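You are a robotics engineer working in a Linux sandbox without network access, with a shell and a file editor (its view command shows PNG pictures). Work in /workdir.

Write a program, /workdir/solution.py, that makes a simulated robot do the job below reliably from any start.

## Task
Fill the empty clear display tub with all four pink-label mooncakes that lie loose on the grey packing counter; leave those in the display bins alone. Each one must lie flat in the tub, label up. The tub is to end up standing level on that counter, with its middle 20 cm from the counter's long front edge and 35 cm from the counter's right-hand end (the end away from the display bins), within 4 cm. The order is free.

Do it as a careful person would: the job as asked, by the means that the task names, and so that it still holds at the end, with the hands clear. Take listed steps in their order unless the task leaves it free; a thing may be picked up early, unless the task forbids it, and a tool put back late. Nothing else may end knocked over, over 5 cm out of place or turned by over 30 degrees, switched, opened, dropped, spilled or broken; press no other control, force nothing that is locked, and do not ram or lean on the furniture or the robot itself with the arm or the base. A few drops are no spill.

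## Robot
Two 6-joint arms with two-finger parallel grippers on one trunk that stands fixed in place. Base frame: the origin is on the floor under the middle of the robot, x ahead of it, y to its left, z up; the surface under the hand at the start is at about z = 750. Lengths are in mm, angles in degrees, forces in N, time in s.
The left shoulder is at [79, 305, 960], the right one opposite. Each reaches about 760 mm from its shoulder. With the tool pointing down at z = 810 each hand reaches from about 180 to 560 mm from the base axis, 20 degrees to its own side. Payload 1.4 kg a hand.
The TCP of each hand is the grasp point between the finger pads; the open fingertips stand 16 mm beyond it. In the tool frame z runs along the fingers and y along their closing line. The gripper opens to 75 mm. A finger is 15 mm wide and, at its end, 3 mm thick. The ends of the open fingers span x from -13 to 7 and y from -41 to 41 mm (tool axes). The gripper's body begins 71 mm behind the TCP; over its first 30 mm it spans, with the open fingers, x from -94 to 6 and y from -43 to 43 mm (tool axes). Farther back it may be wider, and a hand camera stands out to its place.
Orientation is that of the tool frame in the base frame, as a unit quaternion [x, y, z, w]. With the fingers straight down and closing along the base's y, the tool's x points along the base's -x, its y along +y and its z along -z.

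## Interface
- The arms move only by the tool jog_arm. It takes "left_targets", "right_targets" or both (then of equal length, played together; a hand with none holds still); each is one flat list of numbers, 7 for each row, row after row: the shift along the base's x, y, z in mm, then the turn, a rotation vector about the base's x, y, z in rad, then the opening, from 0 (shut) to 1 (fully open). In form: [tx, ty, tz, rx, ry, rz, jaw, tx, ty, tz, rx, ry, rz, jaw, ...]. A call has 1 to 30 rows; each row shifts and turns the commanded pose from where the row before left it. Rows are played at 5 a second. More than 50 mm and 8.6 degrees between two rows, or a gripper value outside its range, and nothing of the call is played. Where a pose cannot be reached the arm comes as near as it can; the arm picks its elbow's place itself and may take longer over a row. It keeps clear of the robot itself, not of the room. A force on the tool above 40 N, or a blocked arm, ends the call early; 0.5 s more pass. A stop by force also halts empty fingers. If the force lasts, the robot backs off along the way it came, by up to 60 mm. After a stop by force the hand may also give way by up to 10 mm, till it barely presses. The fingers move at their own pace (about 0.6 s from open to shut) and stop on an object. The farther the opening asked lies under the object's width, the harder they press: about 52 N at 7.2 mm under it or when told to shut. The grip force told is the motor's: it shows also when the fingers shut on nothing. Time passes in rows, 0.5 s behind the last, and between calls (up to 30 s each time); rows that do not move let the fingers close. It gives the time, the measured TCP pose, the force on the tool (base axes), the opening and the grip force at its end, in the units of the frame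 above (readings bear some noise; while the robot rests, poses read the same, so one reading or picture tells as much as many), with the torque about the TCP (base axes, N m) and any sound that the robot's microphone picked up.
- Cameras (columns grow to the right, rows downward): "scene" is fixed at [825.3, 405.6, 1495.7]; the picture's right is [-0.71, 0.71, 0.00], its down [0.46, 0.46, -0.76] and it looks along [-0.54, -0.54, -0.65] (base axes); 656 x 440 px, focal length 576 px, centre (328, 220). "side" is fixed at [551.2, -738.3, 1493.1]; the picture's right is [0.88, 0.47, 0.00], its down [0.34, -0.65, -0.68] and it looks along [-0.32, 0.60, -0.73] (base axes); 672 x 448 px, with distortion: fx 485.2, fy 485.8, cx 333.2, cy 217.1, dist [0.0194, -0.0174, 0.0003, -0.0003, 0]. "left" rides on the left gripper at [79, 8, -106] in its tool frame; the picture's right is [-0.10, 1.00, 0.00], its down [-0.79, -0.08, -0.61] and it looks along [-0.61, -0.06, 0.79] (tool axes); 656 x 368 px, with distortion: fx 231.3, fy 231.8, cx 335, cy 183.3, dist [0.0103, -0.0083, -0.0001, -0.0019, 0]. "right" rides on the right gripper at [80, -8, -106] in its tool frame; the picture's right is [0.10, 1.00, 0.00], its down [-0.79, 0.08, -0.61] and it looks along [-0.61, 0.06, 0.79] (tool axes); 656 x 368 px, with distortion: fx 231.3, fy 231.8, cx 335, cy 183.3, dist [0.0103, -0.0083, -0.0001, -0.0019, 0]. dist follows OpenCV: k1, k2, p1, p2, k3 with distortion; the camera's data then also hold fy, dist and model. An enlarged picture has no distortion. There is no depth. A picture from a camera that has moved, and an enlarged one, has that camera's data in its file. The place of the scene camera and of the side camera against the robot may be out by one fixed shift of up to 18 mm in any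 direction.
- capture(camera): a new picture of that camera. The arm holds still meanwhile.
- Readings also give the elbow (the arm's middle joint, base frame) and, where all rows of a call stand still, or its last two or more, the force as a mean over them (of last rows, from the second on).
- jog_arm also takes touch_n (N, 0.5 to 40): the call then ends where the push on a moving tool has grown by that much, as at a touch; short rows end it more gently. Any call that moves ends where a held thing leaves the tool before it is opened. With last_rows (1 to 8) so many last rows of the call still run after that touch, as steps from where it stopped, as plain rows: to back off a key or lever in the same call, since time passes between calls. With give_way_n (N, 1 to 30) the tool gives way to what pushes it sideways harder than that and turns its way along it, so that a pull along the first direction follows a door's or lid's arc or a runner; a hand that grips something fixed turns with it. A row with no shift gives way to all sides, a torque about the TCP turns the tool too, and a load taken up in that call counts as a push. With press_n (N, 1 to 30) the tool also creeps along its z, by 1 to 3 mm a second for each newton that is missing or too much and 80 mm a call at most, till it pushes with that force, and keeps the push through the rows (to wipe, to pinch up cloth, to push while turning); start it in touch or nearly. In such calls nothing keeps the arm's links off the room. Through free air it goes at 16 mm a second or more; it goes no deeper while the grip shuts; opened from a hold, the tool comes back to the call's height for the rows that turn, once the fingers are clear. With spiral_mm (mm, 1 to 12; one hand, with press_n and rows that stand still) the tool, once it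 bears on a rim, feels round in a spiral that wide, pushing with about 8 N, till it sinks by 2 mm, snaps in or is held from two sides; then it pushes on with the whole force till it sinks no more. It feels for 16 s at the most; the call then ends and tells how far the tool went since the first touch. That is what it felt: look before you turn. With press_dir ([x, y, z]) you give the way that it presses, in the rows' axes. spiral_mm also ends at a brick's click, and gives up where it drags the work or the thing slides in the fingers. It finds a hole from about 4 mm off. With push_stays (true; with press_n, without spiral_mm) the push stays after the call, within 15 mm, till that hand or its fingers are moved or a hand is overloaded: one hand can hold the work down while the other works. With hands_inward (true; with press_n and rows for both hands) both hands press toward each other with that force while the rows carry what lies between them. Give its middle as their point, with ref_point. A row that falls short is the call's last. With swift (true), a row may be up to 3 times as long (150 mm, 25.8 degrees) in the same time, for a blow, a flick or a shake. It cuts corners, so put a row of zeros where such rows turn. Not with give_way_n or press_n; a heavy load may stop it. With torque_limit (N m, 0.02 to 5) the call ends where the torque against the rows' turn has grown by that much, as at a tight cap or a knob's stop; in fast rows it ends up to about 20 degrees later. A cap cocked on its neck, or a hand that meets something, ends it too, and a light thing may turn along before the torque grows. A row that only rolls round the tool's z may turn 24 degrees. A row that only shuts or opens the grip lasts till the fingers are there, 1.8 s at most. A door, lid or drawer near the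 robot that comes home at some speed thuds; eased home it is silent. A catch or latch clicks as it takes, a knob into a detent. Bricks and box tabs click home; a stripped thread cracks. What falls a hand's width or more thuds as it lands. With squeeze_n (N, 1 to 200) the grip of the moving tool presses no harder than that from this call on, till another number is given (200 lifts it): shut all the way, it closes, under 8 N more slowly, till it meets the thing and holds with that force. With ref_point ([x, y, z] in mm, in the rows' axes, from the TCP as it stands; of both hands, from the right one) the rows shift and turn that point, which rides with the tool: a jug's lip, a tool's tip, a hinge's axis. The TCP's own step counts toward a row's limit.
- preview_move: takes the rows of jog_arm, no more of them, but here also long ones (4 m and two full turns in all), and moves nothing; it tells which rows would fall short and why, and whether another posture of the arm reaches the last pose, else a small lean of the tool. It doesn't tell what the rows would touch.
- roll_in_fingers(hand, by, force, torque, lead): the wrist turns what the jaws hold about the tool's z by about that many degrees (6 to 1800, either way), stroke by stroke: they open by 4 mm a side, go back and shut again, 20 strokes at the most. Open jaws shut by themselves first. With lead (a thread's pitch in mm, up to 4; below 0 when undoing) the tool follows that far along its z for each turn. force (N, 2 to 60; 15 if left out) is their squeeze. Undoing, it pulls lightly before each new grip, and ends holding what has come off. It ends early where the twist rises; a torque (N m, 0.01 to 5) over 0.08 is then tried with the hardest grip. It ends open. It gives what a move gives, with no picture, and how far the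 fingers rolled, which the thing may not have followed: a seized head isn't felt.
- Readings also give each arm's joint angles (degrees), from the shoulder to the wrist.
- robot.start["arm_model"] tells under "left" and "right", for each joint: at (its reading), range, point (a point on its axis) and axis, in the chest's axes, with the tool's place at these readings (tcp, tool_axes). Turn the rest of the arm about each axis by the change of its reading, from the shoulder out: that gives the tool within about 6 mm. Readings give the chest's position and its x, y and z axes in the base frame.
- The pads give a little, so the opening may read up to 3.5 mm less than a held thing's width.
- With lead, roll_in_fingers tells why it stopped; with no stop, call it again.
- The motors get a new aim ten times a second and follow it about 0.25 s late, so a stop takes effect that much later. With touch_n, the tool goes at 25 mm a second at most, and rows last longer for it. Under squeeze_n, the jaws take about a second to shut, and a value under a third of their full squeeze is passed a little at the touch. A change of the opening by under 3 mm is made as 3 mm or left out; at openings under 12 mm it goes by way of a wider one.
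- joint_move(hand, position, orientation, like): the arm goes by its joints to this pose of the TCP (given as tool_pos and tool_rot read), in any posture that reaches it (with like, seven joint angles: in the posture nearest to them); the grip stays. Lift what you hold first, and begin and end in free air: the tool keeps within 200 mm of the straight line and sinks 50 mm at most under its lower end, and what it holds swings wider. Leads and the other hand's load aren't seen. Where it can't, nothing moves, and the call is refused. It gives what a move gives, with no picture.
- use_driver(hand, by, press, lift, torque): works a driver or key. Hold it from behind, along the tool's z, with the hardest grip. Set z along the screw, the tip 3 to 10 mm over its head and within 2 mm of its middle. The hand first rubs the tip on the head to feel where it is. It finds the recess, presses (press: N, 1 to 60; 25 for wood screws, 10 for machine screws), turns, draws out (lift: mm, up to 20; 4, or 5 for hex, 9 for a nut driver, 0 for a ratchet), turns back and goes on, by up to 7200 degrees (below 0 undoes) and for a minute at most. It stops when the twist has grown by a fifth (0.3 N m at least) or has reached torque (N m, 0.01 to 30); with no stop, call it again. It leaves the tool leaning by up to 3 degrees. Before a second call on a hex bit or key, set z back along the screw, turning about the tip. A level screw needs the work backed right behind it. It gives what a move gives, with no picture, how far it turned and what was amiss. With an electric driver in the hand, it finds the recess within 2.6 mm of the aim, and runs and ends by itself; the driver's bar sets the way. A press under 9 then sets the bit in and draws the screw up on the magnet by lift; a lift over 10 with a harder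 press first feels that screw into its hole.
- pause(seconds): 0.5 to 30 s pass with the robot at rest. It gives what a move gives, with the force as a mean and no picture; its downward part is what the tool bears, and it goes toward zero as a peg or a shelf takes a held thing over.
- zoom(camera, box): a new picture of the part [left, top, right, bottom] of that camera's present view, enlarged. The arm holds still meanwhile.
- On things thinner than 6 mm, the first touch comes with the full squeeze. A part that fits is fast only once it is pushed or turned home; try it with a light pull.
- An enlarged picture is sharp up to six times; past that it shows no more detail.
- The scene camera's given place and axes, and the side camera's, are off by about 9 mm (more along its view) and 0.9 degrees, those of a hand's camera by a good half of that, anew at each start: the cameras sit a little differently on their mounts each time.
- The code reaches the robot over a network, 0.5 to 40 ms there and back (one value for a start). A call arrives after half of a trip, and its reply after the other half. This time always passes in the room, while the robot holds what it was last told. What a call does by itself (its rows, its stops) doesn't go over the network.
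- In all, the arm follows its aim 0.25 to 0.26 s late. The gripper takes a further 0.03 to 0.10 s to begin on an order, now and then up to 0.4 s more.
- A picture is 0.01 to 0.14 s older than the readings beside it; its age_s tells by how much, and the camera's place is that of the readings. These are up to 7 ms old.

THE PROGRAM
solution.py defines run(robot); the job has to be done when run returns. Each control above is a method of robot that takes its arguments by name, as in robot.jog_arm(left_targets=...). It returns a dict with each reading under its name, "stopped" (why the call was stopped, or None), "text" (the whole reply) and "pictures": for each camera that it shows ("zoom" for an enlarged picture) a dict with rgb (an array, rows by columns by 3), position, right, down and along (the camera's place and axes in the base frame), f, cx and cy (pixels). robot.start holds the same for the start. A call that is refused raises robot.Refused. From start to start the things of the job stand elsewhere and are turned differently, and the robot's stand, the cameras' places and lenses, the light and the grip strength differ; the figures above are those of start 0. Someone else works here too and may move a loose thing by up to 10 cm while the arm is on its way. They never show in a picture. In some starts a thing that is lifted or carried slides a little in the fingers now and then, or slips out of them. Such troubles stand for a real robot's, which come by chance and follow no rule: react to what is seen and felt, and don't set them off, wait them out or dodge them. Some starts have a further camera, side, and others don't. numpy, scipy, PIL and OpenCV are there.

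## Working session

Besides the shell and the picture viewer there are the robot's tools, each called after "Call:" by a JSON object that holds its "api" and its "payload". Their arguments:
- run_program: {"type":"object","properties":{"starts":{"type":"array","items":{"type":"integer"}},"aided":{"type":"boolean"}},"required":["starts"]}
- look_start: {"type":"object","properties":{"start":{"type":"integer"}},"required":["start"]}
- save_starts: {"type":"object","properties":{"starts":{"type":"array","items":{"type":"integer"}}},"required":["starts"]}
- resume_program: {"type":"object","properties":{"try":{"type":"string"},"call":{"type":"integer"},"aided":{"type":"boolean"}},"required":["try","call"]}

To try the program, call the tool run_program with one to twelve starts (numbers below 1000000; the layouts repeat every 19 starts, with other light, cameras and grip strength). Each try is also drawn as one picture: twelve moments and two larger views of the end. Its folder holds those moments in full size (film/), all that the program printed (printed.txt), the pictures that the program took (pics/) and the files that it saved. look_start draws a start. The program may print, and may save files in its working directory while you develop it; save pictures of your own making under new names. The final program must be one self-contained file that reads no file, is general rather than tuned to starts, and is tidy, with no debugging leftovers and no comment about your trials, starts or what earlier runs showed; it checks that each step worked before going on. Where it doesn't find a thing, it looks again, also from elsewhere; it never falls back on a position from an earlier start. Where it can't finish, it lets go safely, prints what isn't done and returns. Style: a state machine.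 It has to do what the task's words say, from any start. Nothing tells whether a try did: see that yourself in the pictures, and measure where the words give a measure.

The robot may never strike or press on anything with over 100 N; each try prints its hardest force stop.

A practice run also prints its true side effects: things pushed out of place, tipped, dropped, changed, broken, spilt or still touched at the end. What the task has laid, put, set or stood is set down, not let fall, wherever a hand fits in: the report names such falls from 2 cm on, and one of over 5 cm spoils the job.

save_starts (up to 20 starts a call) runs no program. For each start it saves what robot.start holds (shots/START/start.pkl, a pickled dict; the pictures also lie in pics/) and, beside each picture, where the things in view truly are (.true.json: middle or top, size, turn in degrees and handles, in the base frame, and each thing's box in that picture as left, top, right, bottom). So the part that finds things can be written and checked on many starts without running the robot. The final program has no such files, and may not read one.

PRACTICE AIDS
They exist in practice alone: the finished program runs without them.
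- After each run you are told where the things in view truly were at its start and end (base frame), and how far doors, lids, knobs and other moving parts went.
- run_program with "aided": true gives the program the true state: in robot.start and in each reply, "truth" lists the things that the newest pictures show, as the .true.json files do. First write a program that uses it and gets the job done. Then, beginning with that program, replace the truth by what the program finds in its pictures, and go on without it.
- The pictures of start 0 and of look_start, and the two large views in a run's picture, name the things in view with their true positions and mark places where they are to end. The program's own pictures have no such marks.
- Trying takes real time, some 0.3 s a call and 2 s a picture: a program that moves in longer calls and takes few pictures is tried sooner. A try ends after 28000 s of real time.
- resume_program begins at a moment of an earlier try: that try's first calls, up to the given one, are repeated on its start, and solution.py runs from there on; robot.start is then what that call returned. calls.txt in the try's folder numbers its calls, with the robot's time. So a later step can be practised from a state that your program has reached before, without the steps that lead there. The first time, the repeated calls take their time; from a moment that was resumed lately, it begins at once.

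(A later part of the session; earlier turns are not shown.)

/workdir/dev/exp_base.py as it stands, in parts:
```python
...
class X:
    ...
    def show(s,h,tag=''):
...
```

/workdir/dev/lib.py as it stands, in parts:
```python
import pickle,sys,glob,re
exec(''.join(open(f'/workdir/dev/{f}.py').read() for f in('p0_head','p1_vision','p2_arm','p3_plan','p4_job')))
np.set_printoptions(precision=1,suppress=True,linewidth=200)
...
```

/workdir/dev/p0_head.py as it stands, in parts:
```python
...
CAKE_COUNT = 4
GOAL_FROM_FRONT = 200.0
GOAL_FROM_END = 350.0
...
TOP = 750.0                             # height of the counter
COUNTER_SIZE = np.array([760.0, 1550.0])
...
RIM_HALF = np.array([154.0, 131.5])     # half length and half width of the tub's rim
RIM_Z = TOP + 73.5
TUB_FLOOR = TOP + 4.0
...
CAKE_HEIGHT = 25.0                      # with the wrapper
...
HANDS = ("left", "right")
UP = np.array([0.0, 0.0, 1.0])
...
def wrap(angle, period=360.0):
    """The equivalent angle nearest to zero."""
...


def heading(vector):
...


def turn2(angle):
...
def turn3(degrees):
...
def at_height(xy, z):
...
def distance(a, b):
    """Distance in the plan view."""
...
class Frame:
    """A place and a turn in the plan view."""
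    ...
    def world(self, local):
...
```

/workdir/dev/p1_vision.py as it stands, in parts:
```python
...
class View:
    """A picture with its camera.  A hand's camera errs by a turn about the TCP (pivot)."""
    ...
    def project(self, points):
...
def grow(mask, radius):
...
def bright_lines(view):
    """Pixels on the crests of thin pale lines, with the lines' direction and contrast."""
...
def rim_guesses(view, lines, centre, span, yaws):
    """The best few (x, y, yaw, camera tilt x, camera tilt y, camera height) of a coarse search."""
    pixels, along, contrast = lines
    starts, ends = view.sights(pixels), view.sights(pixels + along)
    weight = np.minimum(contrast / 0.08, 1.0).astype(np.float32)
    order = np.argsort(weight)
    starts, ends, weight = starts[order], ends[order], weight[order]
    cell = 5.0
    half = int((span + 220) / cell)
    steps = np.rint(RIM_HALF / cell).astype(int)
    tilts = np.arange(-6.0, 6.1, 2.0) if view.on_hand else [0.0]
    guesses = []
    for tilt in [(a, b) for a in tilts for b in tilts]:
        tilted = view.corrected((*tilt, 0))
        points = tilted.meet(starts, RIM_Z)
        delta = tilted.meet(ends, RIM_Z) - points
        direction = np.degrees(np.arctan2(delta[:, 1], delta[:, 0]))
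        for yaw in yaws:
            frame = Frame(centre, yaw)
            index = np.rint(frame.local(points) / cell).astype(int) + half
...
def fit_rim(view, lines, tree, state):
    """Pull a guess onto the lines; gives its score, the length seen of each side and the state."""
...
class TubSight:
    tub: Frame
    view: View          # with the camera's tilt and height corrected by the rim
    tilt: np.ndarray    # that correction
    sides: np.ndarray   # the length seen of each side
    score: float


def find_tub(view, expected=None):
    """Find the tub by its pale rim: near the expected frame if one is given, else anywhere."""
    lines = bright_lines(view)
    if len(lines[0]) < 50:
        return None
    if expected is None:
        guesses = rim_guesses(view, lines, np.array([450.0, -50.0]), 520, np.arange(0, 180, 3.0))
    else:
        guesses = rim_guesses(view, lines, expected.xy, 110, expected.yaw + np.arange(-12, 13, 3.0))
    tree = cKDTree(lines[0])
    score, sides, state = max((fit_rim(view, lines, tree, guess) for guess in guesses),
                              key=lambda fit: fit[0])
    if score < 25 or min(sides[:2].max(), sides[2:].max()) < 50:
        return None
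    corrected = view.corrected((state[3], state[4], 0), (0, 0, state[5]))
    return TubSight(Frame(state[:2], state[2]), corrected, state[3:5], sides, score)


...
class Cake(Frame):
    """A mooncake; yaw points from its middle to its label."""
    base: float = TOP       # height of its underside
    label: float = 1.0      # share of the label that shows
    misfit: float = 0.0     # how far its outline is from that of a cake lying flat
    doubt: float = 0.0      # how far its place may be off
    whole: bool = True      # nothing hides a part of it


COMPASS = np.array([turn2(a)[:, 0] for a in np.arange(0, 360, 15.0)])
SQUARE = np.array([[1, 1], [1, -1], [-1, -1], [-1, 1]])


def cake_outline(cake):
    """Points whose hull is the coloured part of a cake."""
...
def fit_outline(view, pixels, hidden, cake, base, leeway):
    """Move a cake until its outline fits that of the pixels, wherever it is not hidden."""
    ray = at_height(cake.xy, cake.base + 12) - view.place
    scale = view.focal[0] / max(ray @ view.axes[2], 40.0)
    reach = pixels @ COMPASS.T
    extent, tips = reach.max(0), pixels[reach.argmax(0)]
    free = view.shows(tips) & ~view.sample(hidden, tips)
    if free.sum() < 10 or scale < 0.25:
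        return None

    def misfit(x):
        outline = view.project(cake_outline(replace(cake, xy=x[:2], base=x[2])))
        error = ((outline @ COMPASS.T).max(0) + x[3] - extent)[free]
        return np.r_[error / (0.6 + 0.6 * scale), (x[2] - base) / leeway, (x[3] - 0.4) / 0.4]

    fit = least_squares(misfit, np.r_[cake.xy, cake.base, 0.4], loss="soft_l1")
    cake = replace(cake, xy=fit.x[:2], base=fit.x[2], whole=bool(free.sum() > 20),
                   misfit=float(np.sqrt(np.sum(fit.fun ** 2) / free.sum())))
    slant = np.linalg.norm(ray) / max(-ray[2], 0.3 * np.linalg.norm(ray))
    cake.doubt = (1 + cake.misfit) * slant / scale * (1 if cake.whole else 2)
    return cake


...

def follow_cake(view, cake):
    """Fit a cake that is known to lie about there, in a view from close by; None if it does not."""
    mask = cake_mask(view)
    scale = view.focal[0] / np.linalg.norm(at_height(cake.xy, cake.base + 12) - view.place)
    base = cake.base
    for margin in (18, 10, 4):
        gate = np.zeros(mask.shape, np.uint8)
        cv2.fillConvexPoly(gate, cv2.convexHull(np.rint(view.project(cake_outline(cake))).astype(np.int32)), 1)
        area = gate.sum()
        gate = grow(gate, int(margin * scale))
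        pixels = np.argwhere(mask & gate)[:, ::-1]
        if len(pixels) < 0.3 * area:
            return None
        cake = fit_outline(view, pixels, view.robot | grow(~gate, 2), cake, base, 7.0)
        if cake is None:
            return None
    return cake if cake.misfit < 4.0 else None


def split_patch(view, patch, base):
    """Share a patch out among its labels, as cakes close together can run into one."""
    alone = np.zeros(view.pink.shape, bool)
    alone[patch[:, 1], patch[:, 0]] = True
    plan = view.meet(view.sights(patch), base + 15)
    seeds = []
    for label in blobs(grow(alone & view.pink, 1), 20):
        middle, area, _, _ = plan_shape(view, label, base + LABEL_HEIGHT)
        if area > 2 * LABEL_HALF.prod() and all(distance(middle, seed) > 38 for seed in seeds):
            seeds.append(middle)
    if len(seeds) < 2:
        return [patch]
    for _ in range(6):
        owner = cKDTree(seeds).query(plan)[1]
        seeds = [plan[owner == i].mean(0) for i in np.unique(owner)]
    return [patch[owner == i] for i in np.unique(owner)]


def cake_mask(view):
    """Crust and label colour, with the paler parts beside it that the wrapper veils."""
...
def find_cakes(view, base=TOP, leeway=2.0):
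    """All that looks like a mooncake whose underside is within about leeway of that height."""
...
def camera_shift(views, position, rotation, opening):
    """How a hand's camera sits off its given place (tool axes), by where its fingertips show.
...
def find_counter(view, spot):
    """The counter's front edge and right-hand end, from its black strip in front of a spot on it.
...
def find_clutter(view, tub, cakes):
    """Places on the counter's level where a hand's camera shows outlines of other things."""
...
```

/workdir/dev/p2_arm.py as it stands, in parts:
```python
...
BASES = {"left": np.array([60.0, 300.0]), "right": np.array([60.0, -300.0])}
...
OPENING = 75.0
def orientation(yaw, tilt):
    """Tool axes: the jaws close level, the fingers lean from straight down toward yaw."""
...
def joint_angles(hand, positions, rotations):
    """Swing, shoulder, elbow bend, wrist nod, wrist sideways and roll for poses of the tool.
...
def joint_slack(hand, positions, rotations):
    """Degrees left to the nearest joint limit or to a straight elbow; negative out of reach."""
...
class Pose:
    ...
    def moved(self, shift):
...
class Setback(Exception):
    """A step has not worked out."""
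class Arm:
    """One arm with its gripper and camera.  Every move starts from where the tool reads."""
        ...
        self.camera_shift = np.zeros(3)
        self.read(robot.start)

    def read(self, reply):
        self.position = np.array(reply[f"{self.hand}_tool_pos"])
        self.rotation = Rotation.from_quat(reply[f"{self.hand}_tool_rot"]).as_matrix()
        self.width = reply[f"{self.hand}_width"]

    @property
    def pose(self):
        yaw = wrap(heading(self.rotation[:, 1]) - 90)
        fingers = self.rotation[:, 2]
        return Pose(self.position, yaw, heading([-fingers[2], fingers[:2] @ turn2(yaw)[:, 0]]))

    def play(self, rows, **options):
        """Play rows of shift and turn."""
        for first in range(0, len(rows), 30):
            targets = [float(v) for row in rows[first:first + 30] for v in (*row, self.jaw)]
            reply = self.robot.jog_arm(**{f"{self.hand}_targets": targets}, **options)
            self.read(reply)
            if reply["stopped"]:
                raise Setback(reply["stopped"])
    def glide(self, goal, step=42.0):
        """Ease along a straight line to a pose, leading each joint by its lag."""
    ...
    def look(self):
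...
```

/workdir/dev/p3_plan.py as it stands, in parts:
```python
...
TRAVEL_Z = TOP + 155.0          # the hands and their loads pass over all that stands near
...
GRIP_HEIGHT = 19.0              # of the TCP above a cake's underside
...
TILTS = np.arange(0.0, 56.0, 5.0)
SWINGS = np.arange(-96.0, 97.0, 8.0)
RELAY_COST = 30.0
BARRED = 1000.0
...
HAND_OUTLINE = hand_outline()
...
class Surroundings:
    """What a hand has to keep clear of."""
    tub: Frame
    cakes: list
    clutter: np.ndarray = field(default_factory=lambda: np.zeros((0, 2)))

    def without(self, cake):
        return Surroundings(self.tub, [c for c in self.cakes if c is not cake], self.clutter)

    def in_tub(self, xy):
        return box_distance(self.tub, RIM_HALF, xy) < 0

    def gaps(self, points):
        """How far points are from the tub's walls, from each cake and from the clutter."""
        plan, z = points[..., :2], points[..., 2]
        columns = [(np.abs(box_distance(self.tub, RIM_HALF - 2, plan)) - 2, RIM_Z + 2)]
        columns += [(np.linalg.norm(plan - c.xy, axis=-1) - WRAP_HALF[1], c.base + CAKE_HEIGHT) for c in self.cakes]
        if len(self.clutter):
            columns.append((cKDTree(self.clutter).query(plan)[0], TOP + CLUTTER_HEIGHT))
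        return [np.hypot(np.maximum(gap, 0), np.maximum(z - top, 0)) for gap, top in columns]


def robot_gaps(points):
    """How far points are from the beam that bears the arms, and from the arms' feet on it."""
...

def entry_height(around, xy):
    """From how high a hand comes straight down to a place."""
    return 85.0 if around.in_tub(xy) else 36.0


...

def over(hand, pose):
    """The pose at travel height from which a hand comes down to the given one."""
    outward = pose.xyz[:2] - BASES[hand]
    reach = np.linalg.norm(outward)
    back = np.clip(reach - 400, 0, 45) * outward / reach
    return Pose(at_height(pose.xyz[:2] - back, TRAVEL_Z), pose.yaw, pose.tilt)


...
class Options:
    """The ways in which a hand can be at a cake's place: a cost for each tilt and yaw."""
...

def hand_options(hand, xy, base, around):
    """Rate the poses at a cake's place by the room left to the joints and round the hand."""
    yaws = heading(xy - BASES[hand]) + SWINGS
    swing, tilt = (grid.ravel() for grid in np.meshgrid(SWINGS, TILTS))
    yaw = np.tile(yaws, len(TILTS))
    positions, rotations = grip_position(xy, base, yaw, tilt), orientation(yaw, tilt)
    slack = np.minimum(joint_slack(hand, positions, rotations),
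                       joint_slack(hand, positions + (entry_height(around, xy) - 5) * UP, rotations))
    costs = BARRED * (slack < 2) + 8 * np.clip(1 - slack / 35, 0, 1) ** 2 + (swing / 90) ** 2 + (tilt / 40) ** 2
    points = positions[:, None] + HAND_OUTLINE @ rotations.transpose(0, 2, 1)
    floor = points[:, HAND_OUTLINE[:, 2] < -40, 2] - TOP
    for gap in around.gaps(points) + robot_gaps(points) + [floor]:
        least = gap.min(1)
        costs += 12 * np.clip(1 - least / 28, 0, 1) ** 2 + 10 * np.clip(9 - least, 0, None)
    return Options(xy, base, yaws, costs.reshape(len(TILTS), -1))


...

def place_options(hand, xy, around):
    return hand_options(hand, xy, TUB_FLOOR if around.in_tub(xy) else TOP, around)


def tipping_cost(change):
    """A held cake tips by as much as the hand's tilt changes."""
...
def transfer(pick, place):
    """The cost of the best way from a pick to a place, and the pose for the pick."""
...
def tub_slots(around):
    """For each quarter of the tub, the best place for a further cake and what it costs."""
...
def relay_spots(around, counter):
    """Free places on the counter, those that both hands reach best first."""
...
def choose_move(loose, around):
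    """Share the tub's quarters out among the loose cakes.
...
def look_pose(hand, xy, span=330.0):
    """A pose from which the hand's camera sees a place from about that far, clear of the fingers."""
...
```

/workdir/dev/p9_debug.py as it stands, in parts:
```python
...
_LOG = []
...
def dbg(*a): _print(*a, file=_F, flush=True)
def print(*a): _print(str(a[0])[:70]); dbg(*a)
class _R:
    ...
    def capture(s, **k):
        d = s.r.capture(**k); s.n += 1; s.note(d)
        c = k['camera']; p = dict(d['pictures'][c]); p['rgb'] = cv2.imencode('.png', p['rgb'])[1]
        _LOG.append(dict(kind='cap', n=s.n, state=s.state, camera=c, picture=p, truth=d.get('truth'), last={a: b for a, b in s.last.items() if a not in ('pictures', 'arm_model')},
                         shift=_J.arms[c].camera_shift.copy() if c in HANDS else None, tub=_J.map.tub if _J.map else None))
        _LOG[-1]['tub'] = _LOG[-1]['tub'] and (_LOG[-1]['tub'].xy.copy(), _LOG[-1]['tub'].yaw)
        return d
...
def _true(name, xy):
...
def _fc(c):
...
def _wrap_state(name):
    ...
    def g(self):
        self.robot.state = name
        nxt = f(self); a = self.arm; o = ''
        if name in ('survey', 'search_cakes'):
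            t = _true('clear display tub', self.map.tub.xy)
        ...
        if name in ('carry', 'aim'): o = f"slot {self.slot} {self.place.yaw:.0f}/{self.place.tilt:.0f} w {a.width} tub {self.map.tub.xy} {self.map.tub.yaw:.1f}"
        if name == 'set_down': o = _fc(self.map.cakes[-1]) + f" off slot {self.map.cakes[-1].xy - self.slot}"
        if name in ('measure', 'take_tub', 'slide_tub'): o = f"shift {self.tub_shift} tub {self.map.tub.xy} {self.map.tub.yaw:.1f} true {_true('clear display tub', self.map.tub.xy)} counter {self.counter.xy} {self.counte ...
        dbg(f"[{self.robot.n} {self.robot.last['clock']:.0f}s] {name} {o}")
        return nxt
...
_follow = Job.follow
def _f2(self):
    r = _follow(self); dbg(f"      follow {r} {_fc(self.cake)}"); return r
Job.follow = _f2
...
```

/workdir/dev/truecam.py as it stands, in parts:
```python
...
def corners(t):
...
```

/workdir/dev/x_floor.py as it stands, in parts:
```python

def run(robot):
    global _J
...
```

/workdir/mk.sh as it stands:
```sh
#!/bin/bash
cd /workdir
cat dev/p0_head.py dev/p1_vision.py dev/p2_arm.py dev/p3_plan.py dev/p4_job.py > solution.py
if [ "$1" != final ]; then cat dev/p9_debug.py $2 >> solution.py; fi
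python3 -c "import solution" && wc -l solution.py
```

View /workdir/tmp/a.png

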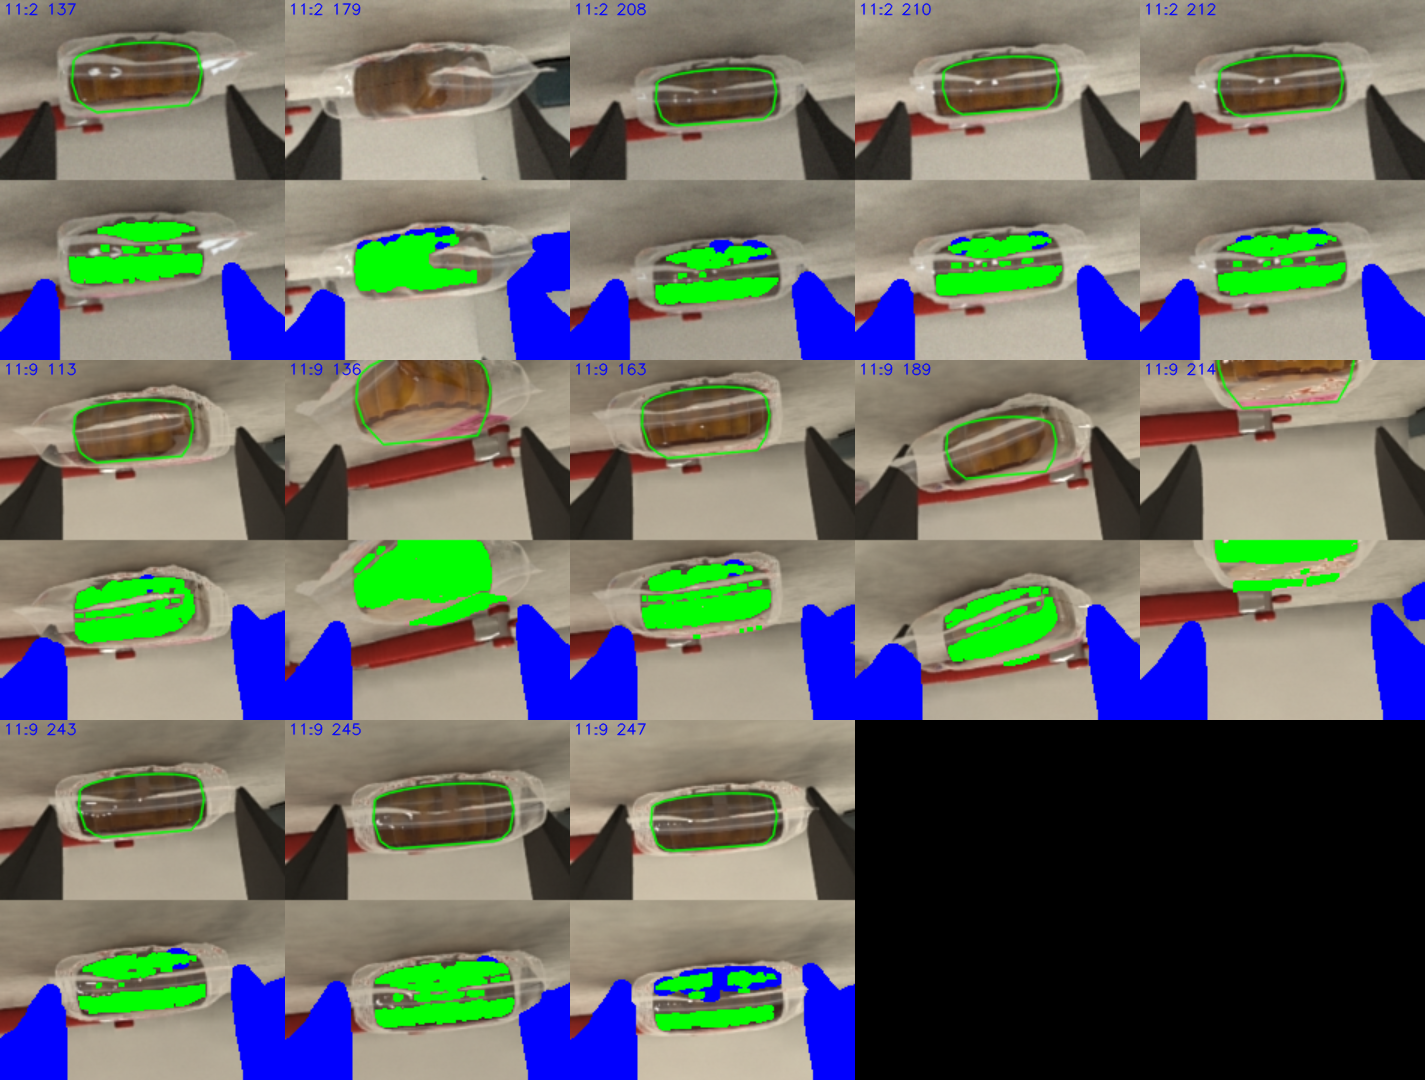

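```bash
cd /workdir && cat > dev/ed.py <<'E'
def sub(path, old, new):
    s=open(path).read(); assert s.count(old)==1,(path,old[:60],s.count(old)); open(path,'w').write(s.replace(old,new))
def between(path, a, b, new):
    s=open(path).read(); assert s.count(a)==1,(path,a,s.count(a)); i=s.index(a); j=s.index(b,i) if b else len(s); open(path,'w').write(s[:i]+new+s[j:])
P0,P1,P2,P3,P4,P9=(f'/workdir/dev/{f}.py' for f in('p0_head','p1_vision','p2_arm','p3_plan','p4_job','p9_debug'))
E
mkdir -p bak && cp dev/p*.py bak/ && python3 - <<'E'
exec(open('/workdir/dev/ed.py').read())
# ---- vision
sub(P1,"""    half = int((span + 220) / cell)
    steps = np.rint(RIM_HALF / cell).astype(int)
""","""    steps = np.rint(RIM_HALF / cell).astype(int)
    half = int(span / cell + steps[0])
""")
between(P1,"def find_tub(","    tree = cKDTree(lines[0])",'''def find_tub(view, expected=None, span=170.0):
    """Find the tub by its pale rim: within span of the expected frame if one is given, else anywhere."""
    lines = bright_lines(view)
    if len(lines[0]) < 50:
        return None
    if expected is None:
        centre, span, yaws = np.array([450.0, -50.0]), 585.0, np.arange(0, 180, 3.0)
    else:
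        centre, yaws = expected.xy, expected.yaw + np.arange(-4, 5) * min(span / 20, 3.0)
''')
sub(P1,"""    score, sides, state = max((fit_rim(view, lines, tree, guess) for guess in guesses),
                              key=lambda fit: fit[0])
""","""    fits = [fit_rim(view, lines, tree, guess) for guess in rim_guesses(view, lines, centre, span, yaws)]
    score, sides, state = max((fit for fit in fits if distance(fit[2], centre) < span + 10),
                              key=lambda fit: fit[0], default=(0, None, None))
""")
sub(P1,"""    return TubSight(Frame(state[:2], state[2]), corrected, state[3:5], sides, score)""",
"""    yaw = state[2] if expected is None else expected.yaw + wrap(state[2] - expected.yaw, 180)
    return TubSight(Frame(state[:2], yaw), corrected, sides, score)""")
sub(P1,"    tilt: np.ndarray    # that correction\n","")
sub(P1,"""    whole: bool = True      # nothing hides a part of it
""","""    whole: bool = True      # nothing hides a part of it

    @property
    def middle(self):
        return at_height(self.xy, self.base + CAKE_HEIGHT / 2)
""")
sub(P1,"ray = at_height(cake.xy, cake.base + 12) - view.place","ray = cake.middle - view.place")
between(P1,"def follow_cake","def split_patch",'''def follow_cake(view, known):
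    """Fit a cake that is known to lie about there, in a view from close by; None if it does not."""
    mask = cake_mask(view)
    scale = view.focal[0] / np.linalg.norm(known.middle - view.place)
    cake = known
    for margin in (18, 10, 4):
        gate = np.zeros(mask.shape, np.uint8)
        cv2.fillConvexPoly(gate, cv2.convexHull(np.rint(view.project(cake_outline(cake))).astype(np.int32)), 1)
        area = gate.sum()
        gate = grow(gate, int(margin * scale))
        pixels = np.argwhere(mask & gate)[:, ::-1]
        if len(pixels) < 0.3 * area:
            return None
        cake = fit_outline(view, pixels, view.robot | grow(~gate, 2), cake, known.base, 7.0)
        if cake is None:
            return None
    if cake.misfit > 4.0:
        return None
    # Seen from the side, the wrapper's ends veil the cake, so its size says little about its distance.
    sight = (cake.middle - view.place) / np.linalg.norm(cake.middle - view.place)
    unsure = sight * (sight @ (cake.middle - known.middle)) * np.clip(1 + 2 * sight[2], 0, 0.7)
    return replace(cake, xy=cake.xy - unsure[:2], base=cake.base - unsure[2])


''')
# ---- arm
sub(P2,'''        """Creep down until the tool no longer follows, or to that height."""
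        heights = [self.position[2]]
        while heights[-1] > lowest and (len(heights) < 3 or heights[-3] - heights[-1] > 2.2):
            self.play([(0, 0, -1.6, 0, 0, 0)] * 2)
            heights.append(self.position[2])
''','''        """Creep down to that height; where the tool no longer follows, ease off and stop."""
        heights = [self.position[2]]
        while heights[-1] > lowest:
            self.play([(0, 0, -1.6, 0, 0, 0)] * 2)
            heights.append(self.position[2])
            if len(heights) > 2 and heights[-3] - heights[-1] < 2.2:
                self.play([(0, 0, 5.0, 0, 0, 0)])
                return
''')
# ---- plan
sub(P3,"SWINGS = np.arange(-96.0, 97.0, 8.0)","SWING_STEP = 6.0\nSWINGS = np.arange(-96.0, 97.0, SWING_STEP)")
sub(P3,"""    clutter: np.ndarray = field(default_factory=lambda: np.zeros((0, 2)))

    def without(self, cake):
        return Surroundings(self.tub, [c for c in self.cakes if c is not cake], self.clutter)
""","""    failed: list        # poses at which a grip or a release has failed
    clutter: np.ndarray = field(default_factory=lambda: np.zeros((0, 2)))

    def without(self, cake):
        return replace(self, cakes=[c for c in self.cakes if c is not cake])
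""")
between(P3,"def entry_height","def over(",'''def forward(yaw):
    return np.stack([np.cos(np.radians(yaw)), np.sin(np.radians(yaw))], -1)


def entry_way(around, xy, yaw, tilt):
    """From a pose at a place back to where the hand comes in: along the fingers, but upright in the tub."""
    if around.in_tub(xy):
        return 85.0 * UP
    return 36.0 * at_height(-np.tan(np.radians(np.minimum(tilt, 35.0)))[..., None] * forward(yaw), 1.0)


def grip_position(xy, base, yaw, tilt):
    """Where the TCP is when the pads are beside the middle of a cake."""
    short = 3.0 + 6.0 * np.sin(np.radians(tilt))
    lift = np.maximum(tilt - 40.0, 0.0) / 5
    return at_height(xy - short[..., None] * forward(yaw), base + GRIP_HEIGHT) + lift[..., None] * UP


''')
between(P3,"def hand_options","def place_options",'''def hand_options(hand, xy, base, around, favoured_yaw=0.0):
    """Rate the poses at a cake's place by the room left to the joints and round the hand."""
    yaws = heading(xy - BASES[hand]) + SWINGS
    yaws += wrap(favoured_yaw - yaws[0], SWING_STEP)
    swing, tilt = (grid.ravel() for grid in np.meshgrid(SWINGS, TILTS))
    yaw = np.tile(yaws, len(TILTS))
    positions, rotations = grip_position(xy, base, yaw, tilt), orientation(yaw, tilt)
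    slack = np.minimum(joint_slack(hand, positions, rotations),
                       joint_slack(hand, positions + entry_way(around, xy, yaw, tilt), rotations))
    costs = BARRED * (slack < -12) + 4 * np.clip(3 - slack, 0, None) + 8 * np.clip(1 - slack / 35, 0, 1) ** 2
    costs += (swing / 90) ** 2 + (tilt / 40) ** 2
    points = positions[:, None] + HAND_OUTLINE @ rotations.transpose(0, 2, 1)
    floor = points[:, HAND_OUTLINE[:, 2] < -40, 2] - TOP + 4
    for gap in around.gaps(points) + robot_gaps(points) + [floor]:
        least = gap.min(1)
        costs += 12 * np.clip(1 - least / 28, 0, 1) ** 2 + 10 * np.clip(9 - least, 0, None)
    for pose in around.failed:
        if distance(pose.xyz, xy) < 35:
            costs += 6 * (np.abs(wrap(yaw - pose.yaw)) < 25)
    return Options(xy, base, yaws, costs.reshape(len(TILTS), -1))


def pick_options(hand, cake, around):
    """As hand_options.  A grip holds best on the wrapper's long sides, and worst on its corners."""
    options = hand_options(hand, cake.xy, cake.base, around.without(cake), cake.yaw)
    askew = np.abs(wrap(options.yaws - cake.yaw, 180))
    options.costs += np.interp(askew, [0, 10, 28, 60, 78, 90], [0, 0.1, 1, 1, 0.5, 0.4]) * (8 + TILTS[:, None] / 4)
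    return options


''')
E
cat > dev/p4_job.py <<'E'


# ---------------------------------------------------------------- the job

PARKED = {"left": Pose(np.array([215.0, 480.0, 1000.0]), 0.0, 0.0),
          "right": Pose(np.array([200.0, -480.0, 1005.0]), 0.0, 0.0)}
CAKE_SQUEEZE, TUB_SQUEEZE = 4.0, 18.0
TUB_TOLERANCE = 12.0
MOST_TRIES = 7          # at one cake's place
MOST_SEARCHES = 3
MOST_SETBACKS, MOST_STEPS = 24, 400


def carried_over(thing, old, new):
    """A thing that lies to the new frame as the given one lies to the old."""
    return replace(thing, xy=new.world(old.local(thing.xy)), yaw=thing.yaw + new.yaw - old.yaw)


def facing_like(tub, other):
    """The same tub, described with the one of its two yaws that is nearer to the other's."""
    return Frame(tub.xy, other.yaw + wrap(tub.yaw - other.yaw, 180))


def distinct(cakes):
    """The surest sighting of each cake."""
    kept = []
    for cake in sorted(cakes, key=lambda cake: (not cake.label_up, cake.doubt)):
        if all(distance(cake.xy, other.xy) > 40 for other in kept):
            kept.append(cake)
    return kept


class Job:
    """The state machine.  Each state does one step, checks it and gives the next state.

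    For each cake:  survey -> choose -> inspect -> reach -> grip -> carry -> aim -> set_down.
    Then the tub:   survey -> choose -> measure -> take_tub -> slide_tub, until measure leads to finish.
    A step that fails leads through recover to a new survey.
    """

    def __init__(self, robot):
        self.robot = robot
        self.arms = {hand: Arm(robot, hand) for hand in HANDS}
        self.fixed_cameras = [name for name in robot.start["pictures"] if name not in HANDS]
        self.arm = self.arms["right"]       # the one at work
        self.map = None                     # Surroundings: the tub and all cakes not in a hand
        self.counter = None                 # Frame at the counter's front right corner
        self.watch = None                   # a fixed camera, and the tub as it last showed there
        self.cake = None                    # the cake being fetched
        self.slot = None                    # its place in the tub; None to fetch it nearer first
        self.nearby = None                  # Surroundings of that cake
        self.pick = self.place = None       # the hand's poses for it
        self.holding = False
        self.tub_shift = None               # what remains of the tub's way
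        self.tried, self.failed = [], []    # places of cakes gone for; poses that have not worked
        self.searches = self.setbacks = 0

    def run(self):
        state = self.prepare
        for _ in range(MOST_STEPS):
            try:
                state = state()
            except (Setback, self.robot.Refused) as trouble:
                print(f"{state.__name__}: {trouble}")
                self.setbacks += 1
                if self.setbacks > MOST_SETBACKS:
                    break
                state = self.recover
            if state is None:
                return
        self.give_up()

    # ------------------------------------------------------------ helpers

    def park(self, arm):
        if np.linalg.norm(arm.position - PARKED[arm.hand].xyz) > 30:
            self.rise(arm)
            arm.move(PARKED[arm.hand])

    def entry(self, pose):
        return entry_way(self.map, pose.xyz[:2], pose.yaw, pose.tilt)

    def rise(self, arm):
        """Up out of whatever the hand is in, then to the travel height."""
        pose = arm.pose
        if pose.xyz[2] < TRAVEL_Z - 25:
            way = self.entry(pose)
            share = (TOP + GRIP_HEIGHT + way[2] + 4 - pose.xyz[2]) / way[2]
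            if share > 0.2:
                arm.move(pose.moved(share * way), step=20.0)
            arm.move(over(arm.hand, arm.pose), step=30.0)

    def work_with(self, hand):
        self.arm = self.arms[hand]
        for arm in self.arms.values():
            if arm is not self.arm:
                self.park(arm)

    def on_counter(self, xy, margin=0.0):
        local = self.counter.local(xy)
        return np.all((local > margin) & (local < COUNTER_SIZE - margin), axis=-1)

    def lies_well(self, cake):
        """In the tub, label up, and too far from the others to lean on one."""
        return (self.map.in_tub(cake.xy) and cake.label_up
                and all(distance(cake.xy, other.xy) > 62 for other in self.map.without(cake).cakes))

    def tries_at(self, cake):
        return sum(distance(cake.xy, xy) < 35 for xy in self.tried)

    def fixed_view(self, name):
        return View(self.robot.capture(camera=name)["pictures"][name])

    def move_tub_in_map(self, tub):
        cakes = [carried_over(c, self.map.tub, tub) if self.map.in_tub(c.xy) else c for c in self.map.cakes]
        self.map = replace(self.map, tub=tub, cakes=cakes)

    def tub_was_moved(self):
        """Whether the tub stands elsewhere than a fixed camera last saw it; if so, the map follows it."""
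        if self.watch is None:
            return False
        name, before = self.watch
        sight = find_tub(self.fixed_view(name), before)
        if sight is None or np.sum(sight.sides > 60) < 3 or distance(sight.tub.xy, before.xy) < 15:
            return False
        self.watch = name, sight.tub
        self.move_tub_in_map(carried_over(self.map.tub, before, sight.tub))
        return True

    def see_tub(self):
        """Bring the map's tub to where the hand's camera shows it, a little way off at most."""
        sight = find_tub(self.arm.look(), self.map.tub, 30.0)
        if sight is None:
            raise Setback("the tub does not show where it was")
        self.move_tub_in_map(sight.tub)
        return sight

    def see_cake(self, view, within, leeway):
        """The cake that shows nearest to the one being fetched, and all that show."""
        seen = find_cakes(view, TUB_FLOOR if self.map.in_tub(self.cake.xy) else TOP, leeway)
        cake = min(seen, key=lambda c: distance(c.xy, self.cake.xy), default=None)
        if cake is None or distance(cake.xy, self.cake.xy) > within:
            raise Setback("the cake does not show where it was")
        return cake, seen

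    def check_hold(self):
        if self.arm.width < 30:
            raise Setback("the cake is not in the fingers")

    def put_down(self, pose):
        """Lower the held cake until it rests there, and open the fingers."""
        arm = self.arm
        arm.move(pose.moved(self.entry(pose)), within=4, step=25.0)
        self.check_hold()
        if arm.descend(pose.moved(14 * UP), 25.0) > 10:
            raise Setback("the hand is held up on its way down")
        arm.touch_down(pose.xyz[2] - 16)
        arm.grip(OPENING, CAKE_SQUEEZE)
        self.holding = False

    # ------------------------------------------------------------ getting to know the counter

    def prepare(self):
        """Move the hands aside, and find where their cameras sit by the fingertips in view."""
        for hand, arm in self.arms.items():
            views = [View(self.robot.start["pictures"][hand], arm.position)]
            arm.move(PARKED[hand])
            shift = camera_shift(views + [arm.look()], arm.position, arm.rotation, arm.width)
            if shift is not None:
                arm.camera_shift = shift
        return self.survey

    def survey(self):
        """Map the tub, the counter and the cakes, each as it lies to the tub."""
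        for arm in self.arms.values():
            self.park(arm)
        fixed = {name: sight for name in self.fixed_cameras if (sight := find_tub(self.fixed_view(name)))}
        best = max(fixed, key=lambda name: fixed[name].score, default=None)
        self.watch = (best, fixed[best].tub) if fixed else None
        rough = fixed[best].tub if fixed else self.search_tub()
        self.work_with(min(HANDS, key=lambda hand: distance(BASES[hand], rough.xy)))
        self.arm.move(look_pose(self.arm.hand, rough.xy, 390.0))
        close = find_tub(self.arm.look(), rough, 70.0)
        if close is None:
            raise Setback("the tub does not show in the hand's camera")
        pivot = self.arm.position[:2]
        tub = Frame(pivot + turn2(rough.yaw - close.tub.yaw) @ (close.tub.xy - pivot), rough.yaw)
        sights = [s for s in (*fixed.values(), close) if distance(s.tub.xy, tub.xy) < 80]
        self.map = Surroundings(tub, [], self.failed)
        if self.counter is None:
            self.counter = self.search_counter(sights)
        self.add_cakes([carried_over(cake, facing_like(sight.tub, tub), tub)
                        for sight in sights for cake in find_cakes(sight.view, TOP + 1, 3.0)])
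        return self.choose if self.all_found() or self.searches >= MOST_SEARCHES else self.search_cakes

    def all_found(self):
        return sum(cake.label_up for cake in self.map.cakes) == CAKE_COUNT

    def add_cakes(self, sightings):
        sightings = [c for c in sightings if self.on_counter(c.xy, -20) and (c.label_up or self.tries_at(c) < 3)]
        self.map.cakes = distinct(self.map.cakes + sightings)[:CAKE_COUNT]

    def sweep(self):
        """Views of the counter from the hands, one place after the other."""
        for hand, places in (("right", [(420, -520), (420, -250), (560, -80)]),
                             ("left", [(400, 60), (620, 180), (420, 330), (380, 560)])):
            self.work_with(hand)
            for xy in places:
                self.arm.move(look_pose(hand, np.array(xy, float), 380.0))
                yield self.arm.look()

    def search_tub(self):
        for view in self.sweep():
            sight = find_tub(view)
            if sight is not None and np.sum(sight.sides > 80) >= 3:
                return sight.tub
        raise Setback("the tub shows nowhere")

    def search_cakes(self):
        for view in self.sweep():
            self.add_cakes(find_cakes(view, TOP + 1))
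            if self.all_found():
                return self.choose
        self.searches += 1
        return self.choose

    def search_counter(self, sights):
        """The corner from the right hand's camera, the run of the front edge from a fixed one."""
        self.work_with("right")
        for shift in ((0, 0, 0), (-20, -130, 0), (50, 100, 0), (0, -230, -20)):
            self.arm.move(PARKED["right"].moved(shift))
            found = find_counter(self.arm.look(), self.arm.position[:2] + (230, 100))
            if found is not None and found[1]:
                break
        else:
            raise Setback("the counter's corner does not show")
        corner = found[0]
        for sight in sights:
            found = None if sight.view.on_hand else find_counter(sight.view, sight.tub.xy)
            if found is not None:
                edge = carried_over(found[0], facing_like(sight.tub, self.map.tub), self.map.tub)
                across, along = edge.local(corner.xy)
                if abs(across) < 60:
                    return Frame(edge.world([0.0, along]), edge.yaw)
        return corner

    # ------------------------------------------------------------ the cakes

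    def choose(self):
        """The next cake, hand and slot; with none left that can be fetched, on to the tub."""
        loose = [c for c in self.map.cakes if not self.lies_well(c) and self.tries_at(c) < MOST_TRIES]
        move = choose_move(loose, self.map) if loose else None
        if move is None:
            return self.measure
        self.cake, hand, self.slot = move
        self.tried.append(self.cake.xy)
        self.work_with(hand)
        return self.inspect

    def plan_pick(self):
        hand = self.arm.hand
        options = pick_options(hand, self.cake, self.nearby)
        cost, self.pick = options.costs.min(), options.pose(int(options.costs.min(1).argmin()))
        if cost >= BARRED:
            raise Setback("the cake lies out of this hand's reach")
        if self.slot is not None:
            direct, pick = transfer(options, place_options(hand, self.slot, self.map))
            if direct < cost + RELAY_COST:
                self.pick = pick

    def inspect(self):
        """Look at the cake and at what stands round it, and choose the grip."""
        self.arm.move(look_pose(self.arm.hand, self.cake.xy))
        view = self.arm.look()
        cake, seen = self.see_cake(view, 60, 2.0)
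        self.map = self.map.without(self.cake)
        clutter = find_clutter(view, self.map.tub, seen + self.map.cakes)
        unseen = [c for c in self.map.cakes if all(distance(c.xy, s.xy) > 55 for s in seen)]
        self.cake = cake
        self.nearby = replace(self.map, cakes=seen + unseen, clutter=clutter[self.on_counter(clutter, 55)])
        self.plan_pick()
        return self.reach

    def reach(self):
        """Steer the open fingers to just short of the cake by the hand's camera."""
        arm = self.arm
        arm.move(over(arm.hand, self.pick.moved(self.entry(self.pick))), within=10)
        cake, _ = self.see_cake(arm.look(), 45, 4.0)
        drift = cake.xy - self.cake.xy
        others = [replace(c, xy=c.xy + drift) for c in self.nearby.without(self.cake).cakes]
        self.cake, self.nearby = cake, replace(self.nearby, cakes=others, clutter=self.nearby.clutter + drift)
        self.plan_pick()
        way = self.entry(self.pick)
        arm.move(over(arm.hand, self.pick.moved(way)), within=15)
        for _ in range(4):
            arm.move(self.pick.moved(way * (1 + 22 / way[2])), within=8, step=25.0)
            arm.descend(self.pick.moved(way), 22.0)
            ahead, aside, _ = self.follow(way)
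            if abs(ahead) < 12 and abs(aside) < 10:
                return self.grip
        raise Setback("the hand does not settle over the cake")

    def follow(self, way):
        """See the cake from close by; gives how far ahead, aside and up the place is that lies that way from the grip."""
        cake = follow_cake(self.arm.look(), self.cake)
        if cake is None:
            raise Setback("the cake does not show before the fingers")
        self.cake = cake
        self.pick = grip_pose(self.arm.hand, cake, self.pick.yaw, self.pick.tilt)
        return (self.pick.xyz + way - self.arm.position) @ turn3(self.pick.yaw * UP)

    def grip(self):
        """Pass the fingers down beside the cake, see that it lies between them, and close them."""
        arm, way = self.arm, self.entry(self.pick)
        self.failed.append(self.pick)
        arm.move(self.pick.moved(way * 26 / way[2]), within=3.5, step=14.0)
        arm.descend(self.pick.moved(way * 2 / way[2]), 12.0)
        for _ in range(3):
            ahead, aside, up = self.follow(np.zeros(3))
            if abs(aside) > 9 or up < -14:
                raise Setback("the fingers have not passed beside the cake")
            if abs(ahead) < 5 and -2.5 < up < 4:
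                break
            arm.glide(self.pick, 14.0)
        self.holding = True
        arm.grip(0.0, CAKE_SQUEEZE)
        self.check_hold()
        self.failed.pop()
        return self.carry

    def plan_place(self):
        """The pose for the slot that was meant; failing that another slot, or a free place."""
        def ways(spots):
            for xy, extra in spots:
                options = place_options(self.arm.hand, xy, self.map)
                costs = options.costs.min(1) + tipping_cost(TILTS - self.pick.tilt) + extra
                yield costs.min(), xy, options.pose(int(costs.argmin()))

        slots = [(xy, cost + (10 if self.slot is not None and distance(xy, self.slot) > 60 else 0))
                 for xy, cost in tub_slots(self.map)]
        best = min(ways(slots), key=lambda way: way[0])
        if best[0] > 1.5 * RELAY_COST:
            spots = relay_spots(replace(self.map, clutter=self.nearby.clutter), self.counter)
            spots = [(xy, 1.5 * RELAY_COST + rank / 2) for rank, xy in enumerate(spots[:25])]
            best = min([best, *ways(spots)], key=lambda way: way[0])
        if best[0] >= BARRED:
            raise Setback("there is no place for the cake")
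        _, self.slot, self.place = best

    def carry(self):
        self.rise(self.arm)
        self.check_hold()
        self.plan_place()
        self.arm.move(over(self.arm.hand, self.place), step=35.0)
        self.check_hold()
        return self.aim if self.map.in_tub(self.slot) else self.set_down

    def aim(self):
        """Bring the cake to just above its slot, as the hand's camera shows the tub."""
        if self.tub_was_moved():
            return self.carry
        old = self.map.tub
        self.see_tub()
        slot = self.map.tub.world(old.local(self.slot))
        self.place, self.slot = self.place.moved(at_height(slot - self.slot, 0.0)), slot
        self.arm.move(self.place.moved(self.entry(self.place)), within=4, step=25.0)
        return self.carry if self.tub_was_moved() else self.set_down

    def set_down(self):
        self.failed.append(self.place)
        self.put_down(self.place)
        self.failed.pop()
        return self.survey

    # ------------------------------------------------------------ the tub

    def way_to_goal(self):
        return self.counter.world([GOAL_FROM_FRONT, GOAL_FROM_END]) - self.map.tub.xy

    def measure(self):
        """See how far the tub stands from its place, with it and the corner in one picture."""
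        self.tub_shift = self.way_to_goal()
        if np.linalg.norm(self.tub_shift) > 70:
            return self.take_tub
        self.work_with("right")
        for spot in ((15, 260), (0, 200), (35, 310)):
            self.arm.move(Pose(at_height(self.counter.world(spot), PARKED["right"].xyz[2]), self.counter.yaw, 0.0))
            sight = self.see_tub()
            found = find_counter(sight.view, sight.tub.xy)
            if found is not None and found[1] and distance(found[0].xy, self.counter.xy) < 80:
                self.counter = found[0]
                self.tub_shift = self.way_to_goal()
                return self.take_tub if np.linalg.norm(self.tub_shift) > TUB_TOLERANCE else self.finish
        self.counter = None
        raise Setback("the counter's corner does not show where it was")

    def wall_pose(self):
        """The right hand astride the middle of the tub's right-hand wall."""
        tub = self.map.tub
        middles = tub.world(np.r_[np.diag(RIM_HALF - 1), -np.diag(RIM_HALF - 1)])
        xyz = at_height(middles[middles[:, 1].argmin()], RIM_Z - 19)
        yaw = wrap(tub.yaw, 90)
        tilts = np.arange(10.0, 41.0, 5.0)
        slack = np.min([joint_slack("right", np.tile(xyz + shift, (len(tilts), 1)), orientation(yaw, tilts))
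                        for shift in (60 * UP, at_height(self.tub_shift, 0.0))], axis=0)
        return Pose(xyz, yaw, tilts[np.argmax(np.minimum(slack, 20))])

    def take_tub(self):
        self.work_with("right")
        arm = self.arm
        arm.move(over("right", self.wall_pose()), within=10)
        self.see_tub()
        pose = self.wall_pose()
        arm.grip(55.0, TUB_SQUEEZE)
        arm.move(pose.moved(55 * UP), within=4, step=25.0)
        if self.tub_was_moved():
            raise Setback("the tub has been moved")
        if arm.descend(pose, 20.0) > 10:
            raise Setback("the hand is held up on its way down")
        arm.grip(0.0, TUB_SQUEEZE)
        if arm.width > 15:
            raise Setback("the fingers have met something else than the wall")
        return self.slide_tub

    def slide_tub(self):
        arm = self.arm
        arm.move(arm.pose.moved(at_height(self.tub_shift, 0.0)), within=5, step=18.0)
        arm.grip(55.0, TUB_SQUEEZE)
        arm.move(arm.pose.moved(55 * UP), step=20.0)
        arm.grip(OPENING, TUB_SQUEEZE)
        return self.survey

    # ------------------------------------------------------------ endings

    def report(self):
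        left_out = CAKE_COUNT - (sum(map(self.lies_well, self.map.cakes)) if self.map else 0)
        placed = self.tub_shift is not None and np.linalg.norm(self.tub_shift) <= TUB_TOLERANCE
        if left_out:
            print(f"Not done: {left_out} of the {CAKE_COUNT} cakes not seen lying flat, label up, in the tub.")
        if not placed:
            print("Not done: the tub has not been seen at its place.")
        if placed and not left_out:
            print("Done: the four cakes lie in the tub, and it stands at its place.")

    def finish(self):
        for arm in self.arms.values():
            self.park(arm)
        self.report()

    def let_go(self):
        """Put a cake that is still held back where it was, open the fingers and lift the hand clear."""
        arm = self.arm
        if self.holding:
            arm.grip(0.0, CAKE_SQUEEZE)
            if arm.width > 30:
                if distance(arm.position, self.pick.xyz) > 30:
                    self.rise(arm)
                    arm.move(over(arm.hand, self.pick), step=30.0)
                self.put_down(self.pick)
        self.holding = False
        arm.grip(OPENING, CAKE_SQUEEZE)
        self.rise(arm)

    def recover(self):
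        self.let_go()
        return self.survey

    def give_up(self):
        try:
            self.let_go()
            for arm in self.arms.values():
                self.park(arm)
        except (Setback, self.robot.Refused) as trouble:
            print(f"give_up: {trouble}")
        self.report()


def run(robot):
    Job(robot).run()
E
python3 - <<'E'
exec(open('/workdir/dev/ed.py').read())
sub(P1,"""    @property
    def middle(self):""","""    @property
    def label_up(self):
        return self.label > 0.2

    @property
    def middle(self):""")
sub(P3,"def over(",'''def grip_pose(hand, cake, yaw, tilt):
    """The pose for a grip, leaning farther than asked if the cake is not to be reached otherwise."""
    tilts = np.arange(tilt, max(tilt, TILTS[-1]) + 0.5)
    positions = grip_position(cake.xy, cake.base, yaw, tilts)
    _, reach_left = joint_angles(hand, positions, orientation(yaw, tilts))
    least = int(np.argmax(np.minimum(reach_left, 0.0)))
    return Pose(positions[least], yaw, tilts[least])


def over(''')
sub(P9,"""        if name == 'set_down': o = _fc(self.map.cakes[-1]) + f" off slot {self.map.cakes[-1].xy - self.slot}"
""","""        if name == 'set_down': o = f"z {a.position[2]} off {a.position - self.place.xyz}"
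""")
sub(P9,"""def _f2(self):
    r = _follow(self);""","""def _f2(self, way):
    r = _follow(self, way);""")
sub(P9,"""{_fc(self.cake)}"); return r""","""{_fc(self.cake)} t{self.pick.tilt:.0f}"); return r""")
sub(P9,"def run(robot):","""_twm = Job.tub_was_moved
def _t2(self):
    r = _twm(self)
    if r: dbg(f"      TUB MOVED {self.map.tub.xy} true {_true('clear display tub', self.map.tub.xy)}")
    return r
Job.tub_was_moved = _t2
def run(robot):""")
sub(P9,"""        _LOG[-1]['tub'] = _LOG""","""        _LOG[-1]['keys'] = list(d); _LOG[-1]['slot'] = _J.slot
        _LOG[-1]['tub'] = _LOG""")
E
./mk.sh dev; cat dev/t_plan.py
```

```text
1514 solution.py
import sys,pickle,json,time
import numpy as np
src=''.join(open(f'dev/{f}.py').read() for f in('p0_head','p1_vision','p2_arm','p3_plan')); exec(src)
np.set_printoptions(precision=0,suppress=True,linewidth=200)
def layout(s):
    d=pickle.load(open(f'shots/{s}/start.pkl','rb'))
    th=[t for c in d['pictures'] for t in json.load(open(f'shots/{s}/pics/000_{c}.true.json'))['things']]
    T=[Frame(np.array(t['centre'][:2]),t['yaw']) for t in th if t['name']=='clear display tub' and 'centre' in t][0]
    top=[np.array(t['top'][:2])-[400,785] for t in th if t['name']=='packing counter'][0]
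    K={tuple(t['centre']):t['yaw'] for t in th if t['name']=='mooncake'}
    return T,top,[Cake(np.array(k[:2]),y) for k,y in K.items()]
if __name__=='__main__':
  for s in map(int,sys.argv[1:]):
    T,top,cakes=layout(s)
    g=np.dstack(np.meshgrid(np.arange(310,671,10),np.arange(1015,1336,10))).reshape(-1,2)
    cl=top+g
    A=Surroundings(T,cakes,cl); o=f'{s:2d}'; t0=time.time()
    for it in range(7):
        loose=[c for c in A.cakes if not A.in_tub(c.xy)]
        if not loose: break
        m=choose_move(loose,A)
        if m is None: o+=' NONE'; break
        c,h,xy=m
        pk=pick_options(h,c,A); B=A.without(c)
        if xy is None:
            xy=min(relay_spots(B,Frame(top,0))[:12],key=lambda p:transfer(pk,place_options(h,p,B))[0]); o+=f' RELAY{xy}'
        pl=place_options(h,xy,B); cost,p=transfer(pk,pl)
        cc=pl.costs.min(1)+tipping_cost(TILTS-p.tilt); q=pl.pose(cc.argmin())
        lp=look_pose(h,c.xy)
        sl=min(joint_slack(h,x.xyz[None],orientation([x.yaw],[x.tilt]))[0] for x in (lp,over(h,p),over(h,q)))
        o+=f' |{h[0]} t{p.tilt:.0f}>{q.tilt:.0f} m{abs(wrap(p.yaw-c.yaw,180)):.0f} c{cost:.0f} s{sl:.0f}'
        A=Surroundings(T,B.cakes+[Cake(xy,c.yaw+q.yaw-p.yaw,pl.base)],cl)
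    print(o,f'{time.time()-t0:.1f}s')
```

```bash
cd /workdir && sed -i 's/Surroundings(T,cakes,cl)/Surroundings(T,cakes,[],cl)/; s/pl.base)\],cl)/pl.base)],[],cl)/' dev/t_plan.py && python3 dev/t_plan.py $(seq 0 18)
```

```text
 0 |l t40>40 m0 c3 s14 |r t0>0 m0 c1 s20 |r t30>30 m0 c2 s14 |r t0>0 m90 c5 s18 2.0s
 1 |r t0>0 m0 c0 s19 |r t30>30 m0 c1 s18 |r t25>25 m0 c2 s15 |l t50>45 m0 c6 s36 2.1s
 2 |r t0>0 m0 c0 s17 |l t35>35 m0 c2 s21 |l t5>5 m0 c1 s20 |l t55>50 m12 c20 s30 2.1s
 3 |l t20>20 m0 c1 s19 |l t0>5 m0 c2 s20 |r t0>5 m0 c2 s19 |l t45>35 m6 c7 s21 2.1s
 4 |l t45>50 m0 c5 s18 |r t45>35 m0 c4 s13 |r t0>5 m0 c5 s20 |l t15>15 m90 c6 s21 2.2s
 5 |l t25>25 m0 c2 s13 |r t0>0 m6 c2 s20 |r t10>10 m90 c7 s22 |l t15>15 m90 c6 s19 2.2s
 6 |r t30>30 m0 c2 s14 |l t30>30 m0 c2 s17 |r t0>0 m90 c6 s17 |l t50>50 m78 c24 s29 2.2s
 7 |l t25>30 m0 c2 s19 |r t5>5 m0 c1 s14 |l t10>10 m0 c1 s19 |l t45>40 m0 c5 s31 2.2s
 8 |r t5>5 m0 c0 s20 |l t10>10 m0 c2 s19 |l t30>30 m0 c2 s24 |l t40>40 m90 c11 s33 2.2s
 9 |l t25>25 m0 c2 s13 |l t5>10 m0 c1 s20 |r t0>0 m0 c0 s18 |l t55>40 m18 c26 s39 2.2s
10 |l t0>0 m0 c1 s20 |r t20>25 m0 c5 s20 |l t30>30 m6 c6 s20 |l t50>35 m78 c20 s13 2.2s
11 |l t5>5 m0 c1 s19 |r t10>10 m0 c1 s16 |l t35>30 m0 c5 s14 |l t25>25 m12 c11 s22 2.2s
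12 |r t20>20 m0 c1 s18 |l t20>15 m0 c3 s23 |l t30>30 m0 c6 s20 |r t0>0 m90 c4 s16 2.2s
13 |l t15>15 m0 c2 s18 |l t0>5 m0 c2 s19 |l t35>35 m0 c2 s22 |r t0>0 m0 c3 s20 2.2s
14 |r t15>15 m0 c1 s20 |r t5>5 m0 c1 s19 |l t5>10 m0 c4 s19 |l t35>30 m0 c8 s29 2.2s
15 |l t20>20 m0 c3 s16 |r t35>30 m6 c3 s21 |r t15>15 m6 c4 s13 |r t0>0 m0 c3 s18 2.2s
16 |l t25>25 m0 c2 s15 |l t5>5 m0 c2 s16 |r t5>5 m6 c2 s20 |l t40>35 m90 c11 s38 2.3s
17 |r t0>0 m0 c0 s19 |l t20>20 m0 c2 s19 |l t0>5 m0 c2 s19 |l t45>35 m6 c7 s15 2.3s
18 |r t0>0 m0 c0 s19 |l t10>15 m0 c3 s20 |l t30>30 m6 c3 s20 |l t0>5 m0 c5 s18 2.3s
```

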